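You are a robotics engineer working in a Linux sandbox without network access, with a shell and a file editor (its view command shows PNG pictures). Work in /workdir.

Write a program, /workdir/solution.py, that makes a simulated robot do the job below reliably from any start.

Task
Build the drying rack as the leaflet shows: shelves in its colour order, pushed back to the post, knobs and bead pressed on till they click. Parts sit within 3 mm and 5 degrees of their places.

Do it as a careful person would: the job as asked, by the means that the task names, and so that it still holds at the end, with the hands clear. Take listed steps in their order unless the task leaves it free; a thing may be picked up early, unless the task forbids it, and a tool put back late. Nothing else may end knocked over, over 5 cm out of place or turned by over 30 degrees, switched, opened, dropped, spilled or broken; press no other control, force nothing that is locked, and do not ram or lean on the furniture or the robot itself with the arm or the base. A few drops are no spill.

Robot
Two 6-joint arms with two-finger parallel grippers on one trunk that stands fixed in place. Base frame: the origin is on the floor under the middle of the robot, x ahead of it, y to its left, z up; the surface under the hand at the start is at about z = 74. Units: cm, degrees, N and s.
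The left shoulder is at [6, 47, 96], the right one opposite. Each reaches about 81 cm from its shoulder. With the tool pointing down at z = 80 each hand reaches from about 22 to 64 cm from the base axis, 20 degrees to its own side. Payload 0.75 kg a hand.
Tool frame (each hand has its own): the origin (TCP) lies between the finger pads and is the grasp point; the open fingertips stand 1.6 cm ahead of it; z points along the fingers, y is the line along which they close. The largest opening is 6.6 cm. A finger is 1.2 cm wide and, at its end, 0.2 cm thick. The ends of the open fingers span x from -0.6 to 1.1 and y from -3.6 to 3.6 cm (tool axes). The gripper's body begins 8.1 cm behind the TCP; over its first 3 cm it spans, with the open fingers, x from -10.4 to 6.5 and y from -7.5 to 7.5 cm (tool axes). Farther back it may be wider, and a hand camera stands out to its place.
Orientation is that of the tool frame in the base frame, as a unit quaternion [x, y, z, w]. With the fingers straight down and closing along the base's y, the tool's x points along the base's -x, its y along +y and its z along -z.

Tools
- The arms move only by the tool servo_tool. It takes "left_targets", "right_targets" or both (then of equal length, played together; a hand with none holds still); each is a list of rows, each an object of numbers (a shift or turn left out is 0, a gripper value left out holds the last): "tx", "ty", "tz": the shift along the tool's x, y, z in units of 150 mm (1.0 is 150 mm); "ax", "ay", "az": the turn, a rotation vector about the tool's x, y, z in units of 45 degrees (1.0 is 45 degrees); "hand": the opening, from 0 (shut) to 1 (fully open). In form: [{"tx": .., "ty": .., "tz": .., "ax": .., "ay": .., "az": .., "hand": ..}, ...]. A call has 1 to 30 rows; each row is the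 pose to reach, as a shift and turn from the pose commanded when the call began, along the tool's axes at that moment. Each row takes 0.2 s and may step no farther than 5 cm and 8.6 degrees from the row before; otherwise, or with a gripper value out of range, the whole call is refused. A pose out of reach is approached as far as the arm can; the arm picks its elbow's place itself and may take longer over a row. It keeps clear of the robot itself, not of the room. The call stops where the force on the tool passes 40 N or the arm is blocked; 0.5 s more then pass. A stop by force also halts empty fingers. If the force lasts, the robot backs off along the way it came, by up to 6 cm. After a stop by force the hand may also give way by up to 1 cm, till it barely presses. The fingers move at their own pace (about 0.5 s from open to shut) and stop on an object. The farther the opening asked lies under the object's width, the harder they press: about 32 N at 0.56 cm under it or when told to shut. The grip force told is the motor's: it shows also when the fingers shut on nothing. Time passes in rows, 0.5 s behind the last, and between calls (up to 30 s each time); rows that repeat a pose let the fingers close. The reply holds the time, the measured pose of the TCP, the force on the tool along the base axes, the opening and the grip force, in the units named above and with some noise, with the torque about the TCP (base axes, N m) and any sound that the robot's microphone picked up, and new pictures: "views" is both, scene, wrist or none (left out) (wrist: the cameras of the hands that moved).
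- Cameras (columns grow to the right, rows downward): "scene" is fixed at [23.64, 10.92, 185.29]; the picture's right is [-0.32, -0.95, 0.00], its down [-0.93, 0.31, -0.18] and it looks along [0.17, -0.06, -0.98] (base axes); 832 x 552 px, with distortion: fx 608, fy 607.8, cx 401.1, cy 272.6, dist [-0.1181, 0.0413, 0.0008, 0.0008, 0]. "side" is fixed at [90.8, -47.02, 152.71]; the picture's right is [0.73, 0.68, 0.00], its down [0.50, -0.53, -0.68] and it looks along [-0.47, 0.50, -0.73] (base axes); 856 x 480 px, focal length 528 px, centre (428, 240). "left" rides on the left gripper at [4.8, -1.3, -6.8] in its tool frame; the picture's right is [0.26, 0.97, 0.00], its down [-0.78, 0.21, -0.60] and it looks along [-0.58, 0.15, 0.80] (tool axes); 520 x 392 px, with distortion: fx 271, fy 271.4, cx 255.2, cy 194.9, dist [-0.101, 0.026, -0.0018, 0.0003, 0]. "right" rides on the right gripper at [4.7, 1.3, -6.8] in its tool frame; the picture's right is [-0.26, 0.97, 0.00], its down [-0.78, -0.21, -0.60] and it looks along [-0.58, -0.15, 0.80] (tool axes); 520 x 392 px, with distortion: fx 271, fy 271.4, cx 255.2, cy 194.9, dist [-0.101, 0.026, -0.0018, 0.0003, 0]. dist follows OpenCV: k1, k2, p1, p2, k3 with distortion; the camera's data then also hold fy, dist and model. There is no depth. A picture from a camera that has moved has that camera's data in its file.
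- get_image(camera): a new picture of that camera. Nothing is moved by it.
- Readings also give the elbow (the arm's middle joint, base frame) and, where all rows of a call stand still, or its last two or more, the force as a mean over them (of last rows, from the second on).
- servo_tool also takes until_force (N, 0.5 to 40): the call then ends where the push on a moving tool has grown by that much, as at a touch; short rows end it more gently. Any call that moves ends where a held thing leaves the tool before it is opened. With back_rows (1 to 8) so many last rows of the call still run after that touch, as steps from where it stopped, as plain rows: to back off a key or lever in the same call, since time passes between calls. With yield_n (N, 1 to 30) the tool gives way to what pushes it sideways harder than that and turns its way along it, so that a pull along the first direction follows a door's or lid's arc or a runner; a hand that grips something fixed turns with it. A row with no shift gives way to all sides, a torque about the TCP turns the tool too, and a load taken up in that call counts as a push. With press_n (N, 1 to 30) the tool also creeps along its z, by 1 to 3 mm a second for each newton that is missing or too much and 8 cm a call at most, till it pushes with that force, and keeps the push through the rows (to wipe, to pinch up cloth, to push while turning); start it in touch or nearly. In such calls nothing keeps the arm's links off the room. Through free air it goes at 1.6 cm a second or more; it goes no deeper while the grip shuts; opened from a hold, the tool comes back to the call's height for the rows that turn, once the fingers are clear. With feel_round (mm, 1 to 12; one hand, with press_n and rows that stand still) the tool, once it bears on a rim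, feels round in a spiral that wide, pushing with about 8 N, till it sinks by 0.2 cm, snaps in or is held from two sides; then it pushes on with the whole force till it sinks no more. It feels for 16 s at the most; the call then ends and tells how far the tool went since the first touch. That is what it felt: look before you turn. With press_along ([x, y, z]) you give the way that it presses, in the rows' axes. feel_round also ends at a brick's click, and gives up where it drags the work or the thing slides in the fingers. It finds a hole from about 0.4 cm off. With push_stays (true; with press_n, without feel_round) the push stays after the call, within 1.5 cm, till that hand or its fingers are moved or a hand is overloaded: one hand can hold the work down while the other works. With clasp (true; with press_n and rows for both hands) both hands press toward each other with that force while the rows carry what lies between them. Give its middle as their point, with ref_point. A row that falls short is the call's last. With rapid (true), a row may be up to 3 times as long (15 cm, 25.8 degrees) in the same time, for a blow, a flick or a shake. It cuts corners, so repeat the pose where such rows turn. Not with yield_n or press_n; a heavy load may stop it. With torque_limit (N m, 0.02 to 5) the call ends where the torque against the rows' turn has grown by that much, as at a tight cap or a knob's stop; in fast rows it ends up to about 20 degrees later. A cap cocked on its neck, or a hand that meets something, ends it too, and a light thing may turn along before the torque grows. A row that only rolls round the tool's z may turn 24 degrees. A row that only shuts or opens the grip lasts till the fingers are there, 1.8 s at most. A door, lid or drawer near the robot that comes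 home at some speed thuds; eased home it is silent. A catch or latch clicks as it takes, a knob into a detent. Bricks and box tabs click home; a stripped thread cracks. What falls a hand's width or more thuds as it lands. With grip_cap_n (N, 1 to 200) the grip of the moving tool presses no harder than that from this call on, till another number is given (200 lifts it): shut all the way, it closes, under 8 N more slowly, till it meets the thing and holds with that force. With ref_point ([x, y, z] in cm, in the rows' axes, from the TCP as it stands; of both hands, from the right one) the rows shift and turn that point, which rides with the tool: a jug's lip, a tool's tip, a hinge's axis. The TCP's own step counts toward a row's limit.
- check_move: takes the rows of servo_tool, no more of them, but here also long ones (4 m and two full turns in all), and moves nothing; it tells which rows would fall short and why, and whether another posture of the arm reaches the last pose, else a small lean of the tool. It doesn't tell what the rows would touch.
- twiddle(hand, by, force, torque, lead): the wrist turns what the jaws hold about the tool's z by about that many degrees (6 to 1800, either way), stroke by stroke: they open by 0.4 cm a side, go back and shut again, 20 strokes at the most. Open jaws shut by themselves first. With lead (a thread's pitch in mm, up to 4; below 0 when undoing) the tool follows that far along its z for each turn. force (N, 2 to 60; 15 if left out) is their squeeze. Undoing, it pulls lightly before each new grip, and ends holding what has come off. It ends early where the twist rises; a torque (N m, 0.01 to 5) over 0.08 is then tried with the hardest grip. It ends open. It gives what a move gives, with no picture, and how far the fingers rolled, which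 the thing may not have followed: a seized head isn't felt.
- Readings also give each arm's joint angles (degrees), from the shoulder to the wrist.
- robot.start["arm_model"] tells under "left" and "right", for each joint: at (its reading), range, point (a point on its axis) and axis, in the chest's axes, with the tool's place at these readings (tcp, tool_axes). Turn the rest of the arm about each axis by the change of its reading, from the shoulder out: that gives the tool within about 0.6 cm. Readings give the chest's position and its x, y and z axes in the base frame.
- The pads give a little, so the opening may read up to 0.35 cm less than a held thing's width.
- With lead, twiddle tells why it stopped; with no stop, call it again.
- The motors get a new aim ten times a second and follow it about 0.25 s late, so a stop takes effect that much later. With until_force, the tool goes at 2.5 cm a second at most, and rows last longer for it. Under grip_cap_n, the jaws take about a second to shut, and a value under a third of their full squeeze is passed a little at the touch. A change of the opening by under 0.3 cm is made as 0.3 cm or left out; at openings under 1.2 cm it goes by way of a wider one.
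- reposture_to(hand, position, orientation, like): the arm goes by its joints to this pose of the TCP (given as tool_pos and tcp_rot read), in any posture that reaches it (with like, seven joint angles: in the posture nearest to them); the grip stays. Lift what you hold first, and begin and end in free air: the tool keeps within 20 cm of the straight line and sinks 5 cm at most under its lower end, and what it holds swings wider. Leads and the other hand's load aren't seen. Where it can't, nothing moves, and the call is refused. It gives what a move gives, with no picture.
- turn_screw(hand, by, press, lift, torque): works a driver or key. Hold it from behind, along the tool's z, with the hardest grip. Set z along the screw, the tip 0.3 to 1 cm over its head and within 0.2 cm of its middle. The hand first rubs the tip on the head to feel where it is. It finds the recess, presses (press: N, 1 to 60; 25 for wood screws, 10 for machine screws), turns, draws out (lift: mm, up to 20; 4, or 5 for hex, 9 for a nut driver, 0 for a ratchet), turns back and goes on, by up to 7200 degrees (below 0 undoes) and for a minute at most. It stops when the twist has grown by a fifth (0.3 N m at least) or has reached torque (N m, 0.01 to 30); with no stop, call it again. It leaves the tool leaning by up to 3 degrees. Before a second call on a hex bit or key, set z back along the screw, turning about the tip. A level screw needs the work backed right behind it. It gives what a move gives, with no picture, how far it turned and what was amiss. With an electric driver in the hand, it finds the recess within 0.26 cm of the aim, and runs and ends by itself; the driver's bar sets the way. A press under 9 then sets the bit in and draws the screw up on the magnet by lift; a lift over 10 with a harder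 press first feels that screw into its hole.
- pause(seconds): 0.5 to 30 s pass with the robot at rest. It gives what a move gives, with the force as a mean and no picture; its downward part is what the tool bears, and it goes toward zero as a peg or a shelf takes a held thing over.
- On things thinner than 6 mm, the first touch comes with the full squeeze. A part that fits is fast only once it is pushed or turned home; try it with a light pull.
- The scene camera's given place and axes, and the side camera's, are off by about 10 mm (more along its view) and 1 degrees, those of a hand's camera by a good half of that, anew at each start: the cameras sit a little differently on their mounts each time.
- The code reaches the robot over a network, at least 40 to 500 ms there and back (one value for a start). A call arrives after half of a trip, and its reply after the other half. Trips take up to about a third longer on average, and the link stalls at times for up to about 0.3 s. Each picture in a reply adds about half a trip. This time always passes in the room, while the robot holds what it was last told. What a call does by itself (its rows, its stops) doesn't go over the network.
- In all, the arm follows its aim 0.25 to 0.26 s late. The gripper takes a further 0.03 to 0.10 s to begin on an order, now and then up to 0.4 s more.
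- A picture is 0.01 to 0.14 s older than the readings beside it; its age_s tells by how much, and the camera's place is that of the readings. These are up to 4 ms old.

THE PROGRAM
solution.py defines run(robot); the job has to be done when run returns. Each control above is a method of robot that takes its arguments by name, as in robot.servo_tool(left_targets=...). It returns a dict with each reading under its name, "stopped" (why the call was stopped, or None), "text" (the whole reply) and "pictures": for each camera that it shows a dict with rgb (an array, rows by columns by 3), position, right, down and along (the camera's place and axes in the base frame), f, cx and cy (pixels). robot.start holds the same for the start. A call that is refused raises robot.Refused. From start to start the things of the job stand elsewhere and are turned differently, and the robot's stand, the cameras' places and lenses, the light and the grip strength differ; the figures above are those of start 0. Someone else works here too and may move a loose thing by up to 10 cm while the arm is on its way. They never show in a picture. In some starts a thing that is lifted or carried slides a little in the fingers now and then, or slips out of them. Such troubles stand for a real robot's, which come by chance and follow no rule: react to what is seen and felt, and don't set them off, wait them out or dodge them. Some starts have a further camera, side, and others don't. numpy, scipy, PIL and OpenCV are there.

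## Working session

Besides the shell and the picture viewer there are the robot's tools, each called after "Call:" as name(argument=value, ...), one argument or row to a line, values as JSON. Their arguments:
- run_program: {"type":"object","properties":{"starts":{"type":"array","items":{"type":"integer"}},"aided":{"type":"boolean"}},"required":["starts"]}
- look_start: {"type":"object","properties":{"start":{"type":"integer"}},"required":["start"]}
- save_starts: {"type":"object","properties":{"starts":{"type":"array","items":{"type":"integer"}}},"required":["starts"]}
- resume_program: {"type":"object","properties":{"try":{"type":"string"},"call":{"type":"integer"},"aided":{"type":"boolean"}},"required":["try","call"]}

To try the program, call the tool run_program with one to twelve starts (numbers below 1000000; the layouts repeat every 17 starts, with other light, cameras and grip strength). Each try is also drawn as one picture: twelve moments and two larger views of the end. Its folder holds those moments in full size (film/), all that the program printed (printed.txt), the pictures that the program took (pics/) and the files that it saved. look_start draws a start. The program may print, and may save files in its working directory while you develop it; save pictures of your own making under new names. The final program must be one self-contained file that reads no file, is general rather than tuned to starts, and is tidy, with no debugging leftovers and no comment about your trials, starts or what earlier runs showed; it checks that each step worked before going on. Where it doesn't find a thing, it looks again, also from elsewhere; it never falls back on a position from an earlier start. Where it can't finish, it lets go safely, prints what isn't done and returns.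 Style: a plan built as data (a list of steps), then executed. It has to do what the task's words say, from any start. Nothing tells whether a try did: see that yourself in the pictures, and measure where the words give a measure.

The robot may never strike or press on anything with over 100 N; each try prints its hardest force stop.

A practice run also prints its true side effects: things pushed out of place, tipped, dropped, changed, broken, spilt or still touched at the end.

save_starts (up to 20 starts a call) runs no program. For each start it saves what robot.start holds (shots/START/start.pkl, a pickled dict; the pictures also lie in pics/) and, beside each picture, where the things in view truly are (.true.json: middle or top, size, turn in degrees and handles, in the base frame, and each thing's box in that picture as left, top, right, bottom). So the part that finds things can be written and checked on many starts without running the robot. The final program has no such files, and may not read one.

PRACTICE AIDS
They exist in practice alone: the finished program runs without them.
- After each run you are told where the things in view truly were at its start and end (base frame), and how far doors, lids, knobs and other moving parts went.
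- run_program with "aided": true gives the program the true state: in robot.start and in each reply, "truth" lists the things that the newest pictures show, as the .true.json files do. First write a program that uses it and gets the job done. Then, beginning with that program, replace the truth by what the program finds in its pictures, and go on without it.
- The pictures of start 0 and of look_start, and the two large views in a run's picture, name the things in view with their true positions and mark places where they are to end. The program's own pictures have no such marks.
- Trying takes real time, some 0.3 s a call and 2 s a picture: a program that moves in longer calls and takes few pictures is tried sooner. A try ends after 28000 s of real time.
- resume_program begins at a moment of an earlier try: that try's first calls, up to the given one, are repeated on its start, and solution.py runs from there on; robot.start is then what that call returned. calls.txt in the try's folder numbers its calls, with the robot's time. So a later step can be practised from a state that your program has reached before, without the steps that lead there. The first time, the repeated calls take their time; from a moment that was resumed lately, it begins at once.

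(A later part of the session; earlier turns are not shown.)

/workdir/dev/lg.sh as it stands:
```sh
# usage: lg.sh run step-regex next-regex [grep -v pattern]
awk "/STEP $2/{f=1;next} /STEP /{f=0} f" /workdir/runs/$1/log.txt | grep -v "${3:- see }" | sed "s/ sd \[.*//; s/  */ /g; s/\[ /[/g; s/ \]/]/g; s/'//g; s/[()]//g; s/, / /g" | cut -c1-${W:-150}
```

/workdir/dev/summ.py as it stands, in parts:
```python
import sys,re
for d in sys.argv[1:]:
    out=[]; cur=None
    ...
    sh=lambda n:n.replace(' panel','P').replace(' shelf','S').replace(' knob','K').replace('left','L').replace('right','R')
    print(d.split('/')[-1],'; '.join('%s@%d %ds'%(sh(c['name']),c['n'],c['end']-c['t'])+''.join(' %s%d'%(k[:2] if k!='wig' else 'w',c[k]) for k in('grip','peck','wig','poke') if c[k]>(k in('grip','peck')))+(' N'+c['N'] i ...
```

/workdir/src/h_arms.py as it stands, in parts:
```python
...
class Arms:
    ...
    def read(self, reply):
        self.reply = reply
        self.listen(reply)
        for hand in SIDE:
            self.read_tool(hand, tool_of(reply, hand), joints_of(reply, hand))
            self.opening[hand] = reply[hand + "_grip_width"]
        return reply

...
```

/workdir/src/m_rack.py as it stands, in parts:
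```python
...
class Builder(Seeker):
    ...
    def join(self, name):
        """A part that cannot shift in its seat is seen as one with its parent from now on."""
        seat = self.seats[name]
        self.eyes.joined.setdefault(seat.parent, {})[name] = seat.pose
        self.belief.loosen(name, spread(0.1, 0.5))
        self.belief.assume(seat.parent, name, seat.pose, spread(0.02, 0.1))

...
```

Call:
run_program(
  starts=[76,77,79,81,82,83,85,86],
)

```text
start 76: the program ran to its end; ended at 1260 s after 770 calls; force stops 0; side effects: none; picture: runs/041_start76/film.png
truly, at the start (base frame, cm): rack base middle [47.0, 5.0, 75.0], turned 7.0 degrees; side panel middle [49.0, 48.1, 85.4], turned -90.0 degrees; side panel middle [49.0, -34.1, 85.4], turned 90.0 degrees; stop post middle [45.5, 24.5, 82.1], turned -90.0 degrees; yoke middle [51.8, -20.0, 76.0], turned -90.0 degrees; handle rod middle [52.1, 32.9, 76.1], turned 0.0 degrees; slatted shelf middle [32.2, 28.7, 75.5], turned -90.0 degrees; slatted shelf middle [32.2, -29.3, 75.5], turned -90.0 degrees; slatted shelf middle [32.2, 43.3, 75.5], turned -90.0 degrees; slatted shelf middle [32.2, -14.7, 75.5], turned -90.0 degrees; end bead middle [45.1, -10.5, 75.7], turned -180.0 degrees; shelf knob middle [56.4, 37.0, 75.2], turned 108.0 degrees; shelf knob middle [45.0, -18.0, 75.5], turned 90.0 degrees; shelf knob middle [71.3, 35.4, 74.9], turned -176.0 degrees; shelf knob middle [43.5, -21.9, 75.5], turned 147.0 degrees; rack board middle [39.0, -22.0, 75.1], turned -90.0 degrees
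truly, at the end (base frame, cm): rack base middle [44.5, 4.4, 75.0], turned -87.0 degrees; side panel middle [43.3, 10.1, 85.1], turned -87.0 degrees; side panel middle [44.0, -1.3, 85.1], turned 93.0 degrees; stop post middle [50.3, 4.8, 81.7], turned 14.0 degrees; yoke middle [43.7, 4.4, 91.4], turned -87.0 degrees; handle rod middle [43.7, 4.6, 94.1], turned 3.0 degrees; slatted shelf middle [41.6, 4.3, 78.1], turned -87.0 degrees; slatted shelf middle [41.5, 4.3, 81.6], turned -88.0 degrees; slatted shelf middle [41.6, 4.4, 85.1], turned -87.0 degrees; slatted shelf middle [41.6, 4.3, 88.6], turned -86.0 degrees; end bead middle [44.2, -3.6, 94.1], turned -176.0 degrees; shelf knob middle [35.0, 4.0, 79.0], turned 91.0 degrees; shelf knob middle [35.0, 4.0, 82.5], turned -67.0 degrees; shelf knob middle [35.0, 4.0, 86.0], turned 173.0 degrees; shelf knob middle [35.1, 3.8, 89.5], turned -83.0 degrees; rack board middle [38.9, -22.0, 75.1], turned -90.0 degrees

start 77: the program ran to its end; ended at 1213 s after 779 calls; force stops 1, the hardest at 40 N; side effects: none; picture: runs/041_start77/film.png
truly, at the start (base frame, cm): rack base middle [41.2, -5.2, 75.0], turned 16.0 degrees; side panel middle [49.0, 38.1, 85.4], turned -90.0 degrees; side panel middle [49.0, -44.1, 85.4], turned 90.0 degrees; stop post middle [45.5, 14.5, 82.1], turned -90.0 degrees; yoke middle [51.8, -30.0, 76.0], turned -90.0 degrees; handle rod middle [52.1, 22.9, 76.1], turned 0.0 degrees; slatted shelf middle [32.2, 18.7, 75.5], turned -90.0 degrees; slatted shelf middle [31.5, -40.8, 75.5], turned -166.0 degrees; slatted shelf middle [31.5, 39.2, 75.5], turned -159.0 degrees; slatted shelf middle [32.2, -24.7, 75.5], turned -90.0 degrees; end bead middle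 [45.1, -20.5, 75.7], turned -180.0 degrees; shelf knob middle [48.1, 29.5, 75.5], turned 117.0 degrees; shelf knob middle [43.1, -27.6, 75.5], turned -152.0 degrees; shelf knob middle [56.3, 12.9, 75.2], turned -53.0 degrees; shelf knob middle [43.1, -48.7, 74.9], turned -56.0 degrees; rack board middle [39.0, 26.0, 75.1], turned -90.0 degrees
truly, at the end (base frame, cm): rack base middle [44.9, 0.0, 75.0], turned -82.0 degrees; side panel middle [43.3, 5.5, 85.1], turned -82.0 degrees; side panel middle [44.9, -5.8, 85.1], turned 98.0 degrees; stop post middle [50.4, 0.7, 81.7], turned -116.0 degrees; yoke middle [44.1, -0.1, 91.4], turned -82.0 degrees; handle rod middle [44.1, 0.0, 94.1], turned 8.0 degrees; slatted shelf middle [32.2, 18.7, 75.5], turned -90.0 degrees; slatted shelf middle [31.4, -40.8, 75.5], turned -166.0 degrees; slatted shelf middle [31.5, 39.2, 75.5], turned -159.0 degrees; slatted shelf middle [32.2, -24.7, 75.5], turned -90.0 degrees; end bead middle [62.8, -3.0, 75.0], turned -121.0 degrees; shelf knob middle [48.1, 29.5, 75.5], turned 117.0 degrees; shelf knob middle [43.1, -27.6, 75.5], turned -152.0 degrees; shelf knob middle [56.3, 12.9, 75.2], turned -53.0 degrees; shelf knob middle [43.1, -48.7, 74.9], turned -56.0 degrees; rack board middle [39.0, 26.0, 75.1], turned -90.0 degrees
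press the bead on: the rod is not where it was
press the bead on: the rod is not where it was
press the bead on: the bead has not clicked
press the bead on: the bead has not clicked
press the bead on: the rod does not go home
press the bead on: the bead has not clicked
press the bead on: the rod does not go home
press the bead on: the bead has not clicked
press the bead on: the bead has not clicked
press the bead on: the bead has not clicked
failed press the bead on

start 79: the program ran to its end; ended at 535 s after 377 calls; force stops 0; side effects: none; picture: runs/041_start79/film.png
truly, at the start (base frame, cm): rack base middle [43.4, 7.0, 75.0], turned 160.0 degrees; side panel middle [49.0, 48.1, 85.4], turned -90.0 degrees; side panel middle [49.0, -34.1, 85.4], turned 90.0 degrees; stop post middle [45.5, 24.5, 82.1], turned -90.0 degrees; yoke middle [51.8, -20.0, 76.0], turned -90.0 degrees; handle rod middle [52.1, 32.9, 76.1], turned 0.0 degrees; slatted shelf middle [32.2, 28.7, 75.5], turned -90.0 degrees; slatted shelf middle [34.2, -38.2, 75.5], turned -3.0 degrees; slatted shelf middle [32.2, 43.3, 75.5], turned -90.0 degrees; slatted shelf middle [32.2, -14.7, 75.5], turned -90.0 degrees; end bead middle [45.1, -10.5, 75.7], turned -180.0 degrees; shelf knob middle [47.4, 38.0, 75.5], turned -103.0 degrees; shelf knob middle [54.0, -7.3, 75.5], turned -46.0 degrees; shelf knob middle [72.5, 32.2, 74.9], turned 45.0 degrees; shelf knob middle [38.9, -25.0, 75.5], turned -81.0 degrees; rack board middle [39.0, -22.0, 75.1], turned -90.0 degrees
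truly, at the end (base frame, cm): rack base middle [44.7, 5.3, 75.0], turned -93.0 degrees; side panel middle [44.2, 10.9, 85.1], turned -93.0 degrees; side panel middle [43.7, -0.4, 85.1], turned 87.0 degrees; stop post middle [50.3, 5.0, 81.7], turned 84.0 degrees; yoke middle [44.0, 5.2, 91.5], turned -93.0 degrees; handle rod middle [44.0, 5.4, 94.1], turned -3.0 degrees; slatted shelf middle [41.6, 5.4, 78.1], turned -94.0 degrees; slatted shelf middle [34.2, -38.2, 75.5], turned -3.0 degrees; slatted shelf middle [32.2, 43.3, 75.5], turned -90.0 degrees; slatted shelf middle [32.2, -14.7, 75.5], turned -90.0 degrees; end bead middle [43.5, -2.8, 94.1], turned 177.0 degrees; shelf knob middle [35.1, 5.9, 79.0], turned 133.0 degrees; shelf knob middle [54.0, -7.3, 75.5], turned -46.0 degrees; shelf knob middle [72.5, 32.2, 74.9], turned 45.0 degrees; shelf knob middle [38.9, -25.0, 75.5], turned -81.0 degrees; rack board middle [39.0, -22.0, 75.1], turned -90.0 degrees
press knob 1 on: no hand can push the blue shelf
press knob 1 on: no hand can push the blue shelf
press knob 1 on: no hand can push the blue shelf
press knob 1 on: no hand can push the blue shelf
press knob 1 on: no hand can push the blue shelf
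press knob 1 on: no hand can push the blue shelf
press knob 1 on: no hand can push the blue shelf
press knob 1 on: no hand can push the blue shelf
press knob 1 on: no hand can push the blue shelf
press knob 1 on: no hand can push the blue shelf
failed press knob 1 on

start 81: the program ran to its end; ended at 1207 s after 696 calls; force stops 0; side effects: none; picture: runs/041_start81/film.png
truly, at the start (base frame, cm): rack base middle [50.4, -1.1, 75.0], turned -80.0 degrees; side panel middle [54.0, 38.1, 85.4], turned -90.0 degrees; side panel middle [54.0, -44.1, 85.4], turned 90.0 degrees; stop post middle [50.5, 14.5, 82.1], turned -90.0 degrees; yoke middle [56.8, -30.0, 76.0], turned -90.0 degrees; handle rod middle [57.1, 22.9, 76.1], turned 0.0 degrees; slatted shelf middle [37.2, 18.7, 75.5], turned -90.0 degrees; slatted shelf middle [36.1, -47.6, 75.5], turned 164.0 degrees; slatted shelf middle [36.7, 37.4, 75.5], turned -10.0 degrees; slatted shelf middle [37.5, -21.3, 75.5], turned 96.0 degrees; end bead middle [50.2, -20.5, 75.7], turned -180.0 degrees; shelf knob middle [58.7, 34.6, 75.5], turned -99.0 degrees; shelf knob middle [49.3, -25.0, 75.5], turned -65.0 degrees; shelf knob middle [51.6, 33.8, 75.5], turned -141.0 degrees; shelf knob middle [48.4, -37.5, 75.5], turned -13.0 degrees; rack board middle [44.0, 26.0, 75.1], turned -90.0 degrees
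truly, at the end (base frame, cm): rack base middle [44.8, 1.5, 75.3], turned -73.0 degrees; side panel middle [42.5, 6.0, 85.6], turned -73.0 degrees; side panel middle [45.7, -4.5, 85.3], turned 107.0 degrees; stop post middle [50.1, 2.6, 82.1], turned -129.0 degrees; yoke middle [57.2, -29.9, 76.0], turned -91.0 degrees; handle rod middle [57.2, 23.4, 76.1], turned 1.0 degrees; slatted shelf middle [37.4, 19.0, 75.5], turned -89.0 degrees; slatted shelf middle [36.1, -47.6, 75.5], turned 164.0 degrees; slatted shelf middle [36.7, 37.7, 75.5], turned -10.0 degrees; slatted shelf middle [37.5, -21.3, 75.5], turned 96.0 degrees; end bead middle [50.2, -20.5, 75.7], turned -180.0 degrees; shelf knob middle [58.7, 35.2, 75.5], turned -99.0 degrees; shelf knob middle [49.3, -25.0, 75.5], turned -65.0 degrees; shelf knob middle [51.6, 34.3, 75.5], turned -141.0 degrees; shelf knob middle [48.4, -37.5, 75.5], turned -13.0 degrees
make room for the shelves: the base is not where it was
fit the yoke: the yoke does not go in
fit the yoke: the base is not where it was
fit the yoke: the base is not where it was
fit the yoke: the base cannot be found
fit the yoke: the base cannot be found
fit the yoke: the base is not where it was
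fit the yoke: the base cannot be found
fit the yoke: the base is not where it was
fit the yoke: the base cannot be found
fit the yoke: out of the right arm's reach
failed fit the yoke

start 82: the program ran to its end; ended at 1060 s after 698 calls; force stops 0; side effects: none; picture: runs/041_start82/film.png
truly, at the start (base frame, cm): rack base middle [45.8, -9.8, 75.0], turned 0.0 degrees; side panel middle [49.0, 33.1, 85.4], turned -90.0 degrees; side panel middle [49.0, -49.1, 85.4], turned 90.0 degrees; stop post middle [45.5, 9.5, 82.1], turned -90.0 degrees; yoke middle [51.8, -35.0, 76.0], turned -90.0 degrees; handle rod middle [52.1, 17.9, 76.1], turned 0.0 degrees; slatted shelf middle [32.2, 13.7, 75.5], turned -90.0 degrees; slatted shelf middle [28.8, -41.7, 75.5], turned 175.0 degrees; slatted shelf middle [34.6, 35.9, 75.6], turned -16.0 degrees; slatted shelf middle [29.1, -18.8, 75.4], turned -179.0 degrees; end bead middle [45.1, -25.5, 75.7], turned -180.0 degrees; shelf knob middle [66.1, 19.4, 74.9], turned 2.0 degrees; shelf knob middle [39.7, -29.3, 75.5], turned 130.0 degrees; shelf knob middle [71.7, 21.1, 74.9], turned 59.0 degrees; shelf knob middle [40.8, -53.1, 74.9], turned -37.0 degrees; rack board middle [39.0, 21.0, 75.1], turned -90.0 degrees
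truly, at the end (base frame, cm): rack base middle [44.9, -6.0, 75.0], turned -112.0 degrees; side panel middle [46.3, -0.4, 85.1], turned -112.0 degrees; side panel middle [42.1, -11.1, 85.1], turned 68.0 degrees; stop post middle [50.5, -8.2, 81.7], turned 12.0 degrees; yoke middle [44.2, -5.7, 91.4], turned 68.0 degrees; handle rod middle [44.3, -5.5, 94.1], turned 158.0 degrees; slatted shelf middle [42.3, -4.9, 78.1], turned -113.0 degrees; slatted shelf middle [42.4, -4.9, 81.6], turned -112.0 degrees; slatted shelf middle [42.3, -5.1, 85.1], turned -112.0 degrees; slatted shelf middle [42.2, -5.0, 88.6], turned -111.0 degrees; end bead middle [41.3, -13.2, 94.1], turned -23.0 degrees; shelf knob middle [36.3, -2.4, 79.0], turned 11.0 degrees; shelf knob middle [36.4, -2.5, 82.5], turned -70.0 degrees; shelf knob middle [36.2, -2.7, 86.0], turned 114.0 degrees; shelf knob middle [36.1, -2.6, 89.5], turned 34.0 degrees; rack board middle [39.0, 21.0, 75.1], turned -90.0 degrees

start 83: the program ran to its end; ended at 456 s after 271 calls; force stops 0; side effects: none; picture: runs/041_start83/film.png
truly, at the start (base frame, cm): rack base middle [49.6, -3.4, 75.0], turned -90.0 degrees; side panel middle [49.0, 38.1, 85.4], turned -90.0 degrees; side panel middle [49.0, -44.1, 85.4], turned 90.0 degrees; stop post middle [45.5, 14.5, 82.1], turned -90.0 degrees; yoke middle [51.8, -30.0, 76.0], turned -90.0 degrees; handle rod middle [52.1, 22.9, 76.1], turned 0.0 degrees; slatted shelf middle [32.2, 18.7, 75.5], turned -90.0 degrees; slatted shelf middle [32.2, -39.3, 75.5], turned -90.0 degrees; slatted shelf middle [31.0, 40.8, 75.5], turned 169.0 degrees; slatted shelf middle [32.2, -24.7, 75.5], turned -90.0 degrees; end bead middle [45.2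, -20.5, 75.7], turned -180.0 degrees; shelf knob middle [46.1, 18.3, 75.5], turned 1.0 degrees; shelf knob middle [34.8, -12.9, 74.9], turned -35.0 degrees; shelf knob middle [58.1, 26.3, 74.9], turned 79.0 degrees; shelf knob middle [45.0, -36.0, 75.5], turned 90.0 degrees; rack board middle [39.0, -32.0, 75.1], turned -90.0 degrees
truly, at the end (base frame, cm): rack base middle [41.2, -1.7, 75.0], turned -91.0 degrees; side panel middle [40.5, 4.0, 85.1], turned -90.0 degrees; side panel middle [40.3, -7.4, 85.1], turned 90.0 degrees; stop post middle [42.8, 21.8, 75.9], turned -160.0 degrees; yoke middle [51.8, -30.0, 76.0], turned -90.0 degrees; handle rod middle [52.1, 22.9, 76.1], turned 0.0 degrees; slatted shelf middle [32.2, 18.7, 75.5], turned -90.0 degrees; slatted shelf middle [32.2, -39.3, 75.5], turned -90.0 degrees; slatted shelf middle [31.0, 40.8, 75.5], turned 169.0 degrees; slatted shelf middle [32.2, -24.7, 75.5], turned -90.0 degrees; end bead middle [45.2, -20.5, 75.7], turned -180.0 degrees; shelf knob middle [46.1, 18.3, 75.5], turned 1.0 degrees; shelf knob middle [34.8, -12.9, 74.9], turned -35.0 degrees; shelf knob middle [58.1, 26.3, 74.9], turned 79.0 degrees; shelf knob middle [45.0, -36.0, 75.5], turned 90.0 degrees; rack board middle [39.0, 26.0, 75.1], turned -90.0 degrees
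fit the post: the post does not go in
fit the post: the post is not where it was
fit the post: the post cannot be taken to its place as it lies
fit the post: the post cannot be taken to its place as it lies
fit the post: the post cannot be taken to its place as it lies
fit the post: the post cannot be taken to its place as it lies
fit the post: the post cannot be taken to its place as it lies
fit the post: the post cannot be taken to its place as it lies
fit the post: the post cannot be taken to its place as it lies
fit the post: the post cannot be taken to its place as it lies
failed fit the post

start 85: the program ran to its end; ended at 950 s after 642 calls; force stops 0; side effects: none; picture: runs/041_start85/film.png
truly, at the start (base frame, cm): rack base middle [51.2, 2.3, 75.0], turned -22.0 degrees; side panel middle [54.0, 43.1, 85.4], turned -90.0 degrees; side panel middle [51.9, -39.0, 85.4], turned 87.0 degrees; stop post middle [50.5, 19.5, 82.1], turned -90.0 degrees; yoke middle [55.4, -25.1, 76.0], turned -93.0 degrees; handle rod middle [57.1, 27.9, 76.1], turned 0.0 degrees; slatted shelf middle [40.0, 20.5, 75.5], turned 95.0 degrees; slatted shelf middle [35.4, -33.3, 75.5], turned -93.0 degrees; slatted shelf middle [37.3, 48.2, 75.4], turned 90.0 degrees; slatted shelf middle [36.2, -18.8, 75.5], turned -93.0 degrees; end bead middle [49.3, -15.3, 75.7], turned 177.0 degrees; shelf knob middle [61.6, 16.3, 75.2], turned 131.0 degrees; shelf knob middle [46.6, -10.9, 75.3], turned -178.0 degrees; shelf knob middle [63.3, 24.3, 74.9], turned 24.0 degrees; shelf knob middle [48.2, -27.5, 75.5], turned -37.0 degrees; rack board middle [44.0, 31.0, 75.1], turned -90.0 degrees
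truly, at the end (base frame, cm): rack base middle [44.1, 4.0, 75.0], turned -75.0 degrees; side panel middle [41.9, 9.3, 85.1], turned -76.0 degrees; side panel middle [44.8, -1.8, 85.1], turned 105.0 degrees; stop post middle [49.5, 5.4, 81.7], turned -154.0 degrees; yoke middle [43.3, 3.7, 91.4], turned -76.0 degrees; handle rod middle [43.2, 4.1, 94.1], turned 15.0 degrees; slatted shelf middle [40.6, 3.1, 78.1], turned -77.0 degrees; slatted shelf middle [35.4, -33.3, 75.5], turned -93.0 degrees; slatted shelf middle [37.2, 48.2, 75.4], turned 90.0 degrees; slatted shelf middle [36.2, -18.8, 75.5], turned -93.0 degrees; end bead middle [45.3, -3.9, 94.1], turned -165.0 degrees; shelf knob middle [34.2, 1.7, 79.0], turned 176.0 degrees; shelf knob middle [47.0, -11.7, 75.5], turned 169.0 degrees; shelf knob middle [63.3, 24.3, 74.9], turned 24.0 degrees; shelf knob middle [48.2, -27.5, 75.5], turned -37.0 degrees
press the bead on: the bead is not where it was
press the bead on: the bead has not clicked
press the bead on: the bead has not clicked
press the bead on: the bead is not where it was
slide shelf 1 in: the blue shelf cannot be taken to its place as it lies
slide shelf 1 in: the blue shelf cannot be taken to its place as it lies
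slide shelf 1 in: the blue shelf cannot be taken to its place as it lies
slide shelf 1 in: the blue shelf cannot be taken to its place as it lies
slide shelf 1 in: the blue shelf cannot be taken to its place as it lies
slide shelf 1 in: the blue shelf cannot be taken to its place as it lies
slide shelf 1 in: the blue shelf cannot be taken to its place as it lies
slide shelf 1 in: the blue shelf cannot be taken to its place as it lies
slide shelf 1 in: the blue shelf cannot be taken to its place as it lies
press knob 1 on: no hand can push the blue shelf
press knob 1 on: no hand can push the blue shelf
press knob 1 on: no hand can push the blue shelf
press knob 1 on: no hand can push the blue shelf
press knob 1 on: no hand can push the blue shelf
press knob 1 on: no hand can push the blue shelf
press knob 1 on: no hand can push the blue shelf
press knob 1 on: no hand can push the blue shelf
press knob 1 on: no hand can push the blue shelf
press knob 1 on: no hand can push the blue shelf
failed press knob 1 on

start 86: the program ran to its end; ended at 1655 s after 966 calls; force stops 0; side effects: none; picture: runs/041_start86/film.png
truly, at the start (base frame, cm): rack base middle [48.2, 3.7, 75.0], turned 75.0 degrees; side panel middle [49.0, 43.1, 85.4], turned -90.0 degrees; side panel middle [49.0, -39.1, 85.4], turned 90.0 degrees; stop post middle [45.5, 19.5, 82.1], turned -90.0 degrees; yoke middle [51.8, -25.0, 76.0], turned -90.0 degrees; handle rod middle [52.1, 27.9, 76.1], turned 0.0 degrees; slatted shelf middle [32.2, 23.7, 75.5], turned -90.0 degrees; slatted shelf middle [32.2, -34.3, 75.5], turned -90.0 degrees; slatted shelf middle [32.2, 38.3, 75.5], turned -90.0 degrees; slatted shelf middle [32.2, -19.7, 75.5], turned -90.0 degrees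; end bead middle [45.1, -15.5, 75.7], turned -180.0 degrees; shelf knob middle [47.4, 39.1, 75.5], turned 27.0 degrees; shelf knob middle [35.4, -8.8, 74.9], turned 170.0 degrees; shelf knob middle [56.5, 22.7, 75.2], turned -134.0 degrees; shelf knob middle [35.9, -44.3, 74.9], turned 0.0 degrees; rack board middle [39.0, 31.0, 75.1], turned -90.0 degrees
truly, at the end (base frame, cm): rack base middle [44.7, 4.4, 75.0], turned -90.0 degrees; side panel middle [43.9, 10.1, 85.1], turned -90.0 degrees; side panel middle [43.9, -1.3, 85.1], turned 90.0 degrees; stop post middle [50.4, 4.3, 81.7], turned -12.0 degrees; yoke middle [43.9, 4.4, 91.4], turned -90.0 degrees; handle rod middle [43.9, 4.5, 94.1], turned 0.0 degrees; slatted shelf middle [41.6, 4.4, 78.1], turned -90.0 degrees; slatted shelf middle [41.7, 4.3, 81.6], turned -90.0 degrees; slatted shelf middle [41.7, 4.4, 85.1], turned -91.0 degrees; slatted shelf middle [41.6, 4.3, 88.6], turned -90.0 degrees; end bead middle [43.9, -3.7, 94.1], turned 0.0 degrees; shelf knob middle [35.0, 4.3, 79.0], turned 1.0 degrees; shelf knob middle [35.2, 4.3, 82.5], turned 64.0 degrees; shelf knob middle [35.1, 4.5, 86.0], turned -175.0 degrees; shelf knob middle [35.1, 4.3, 89.5], turned -149.0 degrees; rack board middle [39.0, -27.0, 75.1], turned -90.0 degrees
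set the base straight: the base is not where it was
press the bead on: the bead is not where it was
slide shelf 3 in: the move was hindered: stopped in row 6 (left hand): the held thing left the tool; the commanded pose is now the measured one
```

```bash
cd /workdir; cp -r src src_bak_041; python - <<'E'
import re
s=open('/workdir/dev/summ.py').read()
s=s.replace("(' '+','.join(c['notes']) if c['notes'] else '') for c in out))","(' '+','.join(dict.fromkeys(c['notes'])) if c['notes'] else '') for c in out if ALL or c['grip']>1+(c['name']=='base')*2 or c['peck']>2 or c['wig']>2 or c['poke']>2 or any(n[:2] in('T:','ST') for n in c['notes'])))").replace("for d in sys.argv[1:]:","import os; ALL=os.environ.get('ALL')\nfor d in sys.argv[1:]:")
open('/workdir/dev/summ.py','w').write(s)
E
python dev/summ.py runs/041_*; W=125 bash dev/lg.sh 041_start77 "bead" XXX | cut -d' ' -f2,4- | head -75
```

```text
041_start76 blueS@278 87s gr2; greenS@369 90s gr2; redS@569 102s gr2; check@690 94s gr2 po1
041_start77 base@10 100s gr3 STOP; RP@101 88s pe3 w3; post@157 96s pe3 w4; bead@313 682s pe2 w1 po36 N16 T:the rod is not where it was,T:the bead has not clicked,thud,T:the rod does not go home
041_start79 blueS@262 72s gr2; blueK@317 65s w1 N6 snap,T:no hand can push the blue shelf
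041_start81 RP@77 88s pe5 w4; push@174 38s po1 T:the base is not where it was; yoke@197 869s gr5 pe12 w14 T:the yoke does not go in,T:the base is not where it was,T:the base cannot be found,T:out of the right arm's reach
041_start82 post@98 85s pe3 w3; bead@241 98s po4 N14 snap; blueS@310 74s gr2; redK@614 107s pe3 w3 po1 N14 snap
041_start83 post@100 276s pe7 w10 T:the post does not go in,T:the post is not where it was,T:the post cannot be taken to its place as it lies
041_start85 post@110 91s pe3 w5; bead@275 249s gr2 pe2 w1 po8 N8 T:the bead is not where it was,thud,T:the bead has not clicked,snap; blueS@445 172s T:the blue shelf cannot be taken to its place as it ; blueK@562 96s pe3 w2 N8 snap,T:no hand can push the blue shelf
041_start86 base@10 161s gr4 T:the base is not where it was; bead@303 217s gr3 pe2 po3 N8 thud,T:the bead is not where it was,snap; blueS@424 93s gr2; greenS@542 100s gr2; yellowS@636 107s gr2 STOP,T:the move was hindered: stopped in row 6 (left hand; redS@731 98s gr2; check@858 136s gr3 po1
313 note choice bead right cost 0.7 grip 6 stops 2
315 see right bead sup 0.85 n 72 far 13 sur 4 [0.09 -0.07 -0.11 -0.72 0.15 0.22]
320 miss take [0.1 0.05 0.03]
321 note grip bead 2.06 for 2.20 force 26.2
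323 see right bead sup 0.83 n 67 far 8 sur 8 [-0.01 0.02 -0.13 1.86 -0.34 -0.78]
326 see right base sup 0.69 n 282 far 18 sur 1 [0.03 -0.05 -0.07 0.29 0.03 -0.14]
326 see right rod sup 0.64 n 29 far 9 sur 4 [0.07 0.26 -0.12 -1.59 0.27 0.66]
326 see right bead sup 0.93 n 66 far 8 sur 6 [-0.01 0.01 -0.11 1.07 -0.26 0.11]
326 see right mouth sup 0.63 n 28 far 9 sur 3 [0.1 0.28 -0.22 -0.86 0.08 0.23]
327 see left base sup 0.66 n 557 far 22 sur 1 [-0.04 0.01 -0.01 0.1 0.18 -0.15]
327 see left rod sup 0.78 n 168 far 18 sur 0 [0.01 -0.03 0.02 -0.01 -0.05 -0.08]
327 see left bead sup 0.68 n 50 far 21 sur 1 [-0.01 0.04 0.01 -0.06 0.26 0.04]
327 see left mouth sup 0.42 n 28 far 19 sur 2 [0.03 0.01 -0.01 0.03 -0.06 0.04]
327 nose 3.54 [-0.03 -0.34 0.] [0.54 0.27 -0.77] [-1.7 -0.8 -4.6] lean 0.13
329 see right rod sup 0.57 n 57 far 9 sur 0 [0.05 0.13 -0.06 -0.78 0.12 0.16]
329 see right bead sup 0.93 n 67 far 8 sur 1 [-0. 0.01 -0.07 0.47 -0.13 0.14]
330 see left rod sup 0.78 n 165 far 18 sur 0 [-0. -0.02 0.03 0. -0.12 -0.12]
330 see left bead sup 0.73 n 49 far 20 sur 3 [0. -0.02 0.03 -0.19 0.32 -0.34]
330 nose 1.79 [-0.03 -0. 0.] [-0.3 0.44 1.55] [-3.1 -2.1 -1.1] lean 0.15
332 see left rod sup 0.73 n 89 far 11 sur 7 [-0. -0.05 -0.1 -0.71 -0.03 -0.31]
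337 miss poke [-0.05 0. -0.24]
337 note peck bead 1.0 [0. 0.08] mouth [0. 0.01 0.]
339 see right rod sup 0.47 n 56 far 9 sur 2 [0.08 0.24 -0.01 -0.48 0.06 0.13]
339 see right bead sup 0.92 n 67 far 8 sur 1 [-0. 0.01 -0.07 0.5 -0.12 -0.03]
339 nose 1.46 [-0. 0.15 -0.] [-0.07 0.1 1.42] [-0.4 -2.0 -0.4] lean -0.03
340 nose 0.99 [0.18 -0.11 -0.] [-0.28 -0.32 0.07] [-10.0 -10.3 -2.4] lean -0.03
341 see right rod sup 0.56 n 46 far 9 sur 13 [0.04 0.07 -0.11 -0.95 0.28 -0.32]
341 see right bead sup 0.91 n 67 far 8 sur 2 [-0. 0.01 -0.08 0.47 -0.12 0.]
341 nose 1.10 [0.02 -0.17 0.] [-0.38 -0.52 -0.05] [-10.0 -10.3 -2.4] lean 0.06
342 note wiggled
343 see right rod sup 0.49 n 49 far 9 sur 22 [-0.07 -0.01 0.09 0.77 -0.19 0.02]
343 see right bead sup 0.89 n 64 far 8 sur 14 [-0.01 0.03 -0.05 3.14 -0.68 -0.51]
343 nose 0.94 [0.04 -0.07 0.] [2.26 0.34 0.44] [6.4 3.0 4.9] lean 0.07
343 note peck bead 1.0 [0. 0.08] mouth [0.01 0.01 0.]
345 see right rod sup 0.52 n 55 far 9 sur 5 [0.03 0.21 -0.01 -0.58 0.18 -0.24]
345 see right bead sup 0.83 n 71 far 8 sur 30 [0. 0.03 0.01 3.54 -0.82 -0.39]
345 nose 1.47 [0.03 0. -0.] [6.34 -0.63 0.03] [0.2 0.3 0.1] lean -0.04
346 nose 0.62 [0.02 -0.16 0.] [-0.35 -0.16 0.33] [-10.2 -7.7 -1.1] lean -0.04
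347 see right rod sup 0.60 n 51 far 9 sur 6 [-0. 0.07 -0.05 0.41 -0.13 0.05]
347 see right bead sup 0.95 n 76 far 9 sur 0 [-0. 0.02 -0.04 0.35 -0.1 -0.01]
347 nose 0.63 [-0. -0.16 0.] [-0.71 -0.05 0.36] [-10.2 -7.7 -1.1] lean -0.04
348 press 2 sunk 0.26 right [0.09 0.27 0.02 0.17 -0.37 0.01] [-4.7 -6.2 -1.2] left [0.17 -0.12 0.32 -0.34 -0.29 0.18] 
349 press 4 sunk 0.38 right [-0.1  0.11 0.02 0.09 -0.09 -0.11] [-1.3 -6.8 2.1] left [-0.04 -0.06 0.01 0.  -0.04 -0.15]
353 see right rod sup 0.65 n 43 far 12 sur 13 [0.11 0.18 -0.01 0.7 -0.2 0.04]
353 see right bead sup 0.88 n 77 far 12 sur 0 [-0.04 -0.18 -0.09 0.21 -0.06 0.02]
353 seat bead [0.01 -0.01 0.14 -0.32 -0.4 0.29]
355 see right bead sup 0.88 n 54 far 11 sur 3 [-0.03 -0.05 0. 0.06 -0.01 0.01]
359 miss poke [-0.27 0.08 0.04]
360 press 2 sunk -0.01 right [0.1  0.01 0.06 -0.06 -0.15 -0.36] [-6.0 -9.0 -2.0] left [0.19 -0.02 0.31 -0.01 -0.32 0.1
361 press 4 sunk 0.07 right [-0.03 0.08 0.05 -0.02 -0.34 0.34] [1.2 -3.8 -2.3] left [0.07 0.02 -0.23 0.07 -0.08 -0.] [
362 press 6 sunk 0.08 right [0.01 0.01 -0.09 -0.06 -0.24 -0.06] [11.1 -1.6 1.2] left [-0.01 -0.02 -0.15 0.28 0.53 -0.1
363 press 8 sunk 0.09 right [0.02 0.01 -0.06 -0.06 -0.19 -0.22] [-6.9 -13.2 -0.9] left [-0.04 -0.03 0.06 0.45 0.6  -0.
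364 press 10 sunk 0.06 right [-0.08 -0.03 -0.03 -0.14 -0.1  0.32] [0.2 -13.5 -4.5] left [-0.03 -0.03 0.1  0.4  0.47 -0
365 press 12 sunk 0.16 right [0.14 0.12 0.18 0.15 -0.39 -0.01] [-1.8 -17.7 1.8] left [-0.04 -0.01 -0.05 0.45 0.41 -0.6
366 press 14 sunk 2.56 right [-1.5  2.17 0.56 1.86 0.42 1.61] [-3.5 -6.2 -0.5] left [-0.79 -1.51 0.45 -2.18 -1.34 0.05
372 see left yoke sup 0.38 n 243 far 13 sur 115 [0.15 1.89 -1.04 1.79 0.08 0.07]
372 see left rod sup 0.37 n 107 far 12 sur 18 [-0.35 0.39 0.02 -0.53 0.01 -0.48]
372 seat rod [0.13 0.01 -0.02 0.07 0.34 -0.42]
372 TROUBLE the rod is not where it was
377 see scene base sup 0.53 n 484 far 105 sur 54 [-0.08 0.16 -0.01 1.68 1.84 -0.39]
377 see scene left board sup 0.79 n 214 far 122 sur 1 [-0.03 0.03 -0.07 -0.12 -0.14 0.04]
377 see scene right board sup 0.88 n 230 far 112 sur 3 [-0.07 0.03 -0.2 -0.29 0.18 -0.01]
377 see scene blue shelf sup 0.79 n 415 far 119 sur 0 [-0.01 -0. 0.04 -0.02 0.02 -0.]
377 see scene green shelf sup 0.89 n 534 far 112 sur 0 [-0.01 0.02 -0.01 0.05 0.15 -0.07]
377 see scene yellow shelf sup 0.80 n 381 far 127 sur 0 [-0.03 -0.02 0.09 -0.17 0.08 0.02]
377 see scene red shelf sup 0.90 n 521 far 111 sur 0 [-0.02 0.02 -0.01 0.02 0. -0.03]
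380 spot scene rod [0.37 0.35 0.35] [42.43 7.62 94.47] 
380 see scene rod sup 0.79 n 58 far 97 sur 1 [0.01 0.05 -0.34 -0.44 0.63 -0.06]
382 see left rod sup 0.84 n 128 far 23 sur 1 [-0.01 0.12 0.02 -0.88 -0.34 -0.89]
384 see left rod sup 0.67 n 99 far 11 sur 13 [0.1 0.13 -0.29 -2.7 -0.09 -0.2]
388 miss poke [-0.04 0.09 0.2]
391 see left yoke sup 0.42 n 149 far 14 sur 14 [-0.3 0. 0.05 -0.16 -0.27 0.5]
391 see left rod sup 0.29 n 65 far 11 sur 2 [0.01 -0.29 -0.03 0.23 -0.01 0.28]
391 seat rod [-0.08 -0.41 0.11 -0.1 0.68 -0.05]
391 TROUBLE the rod is not where it was
```

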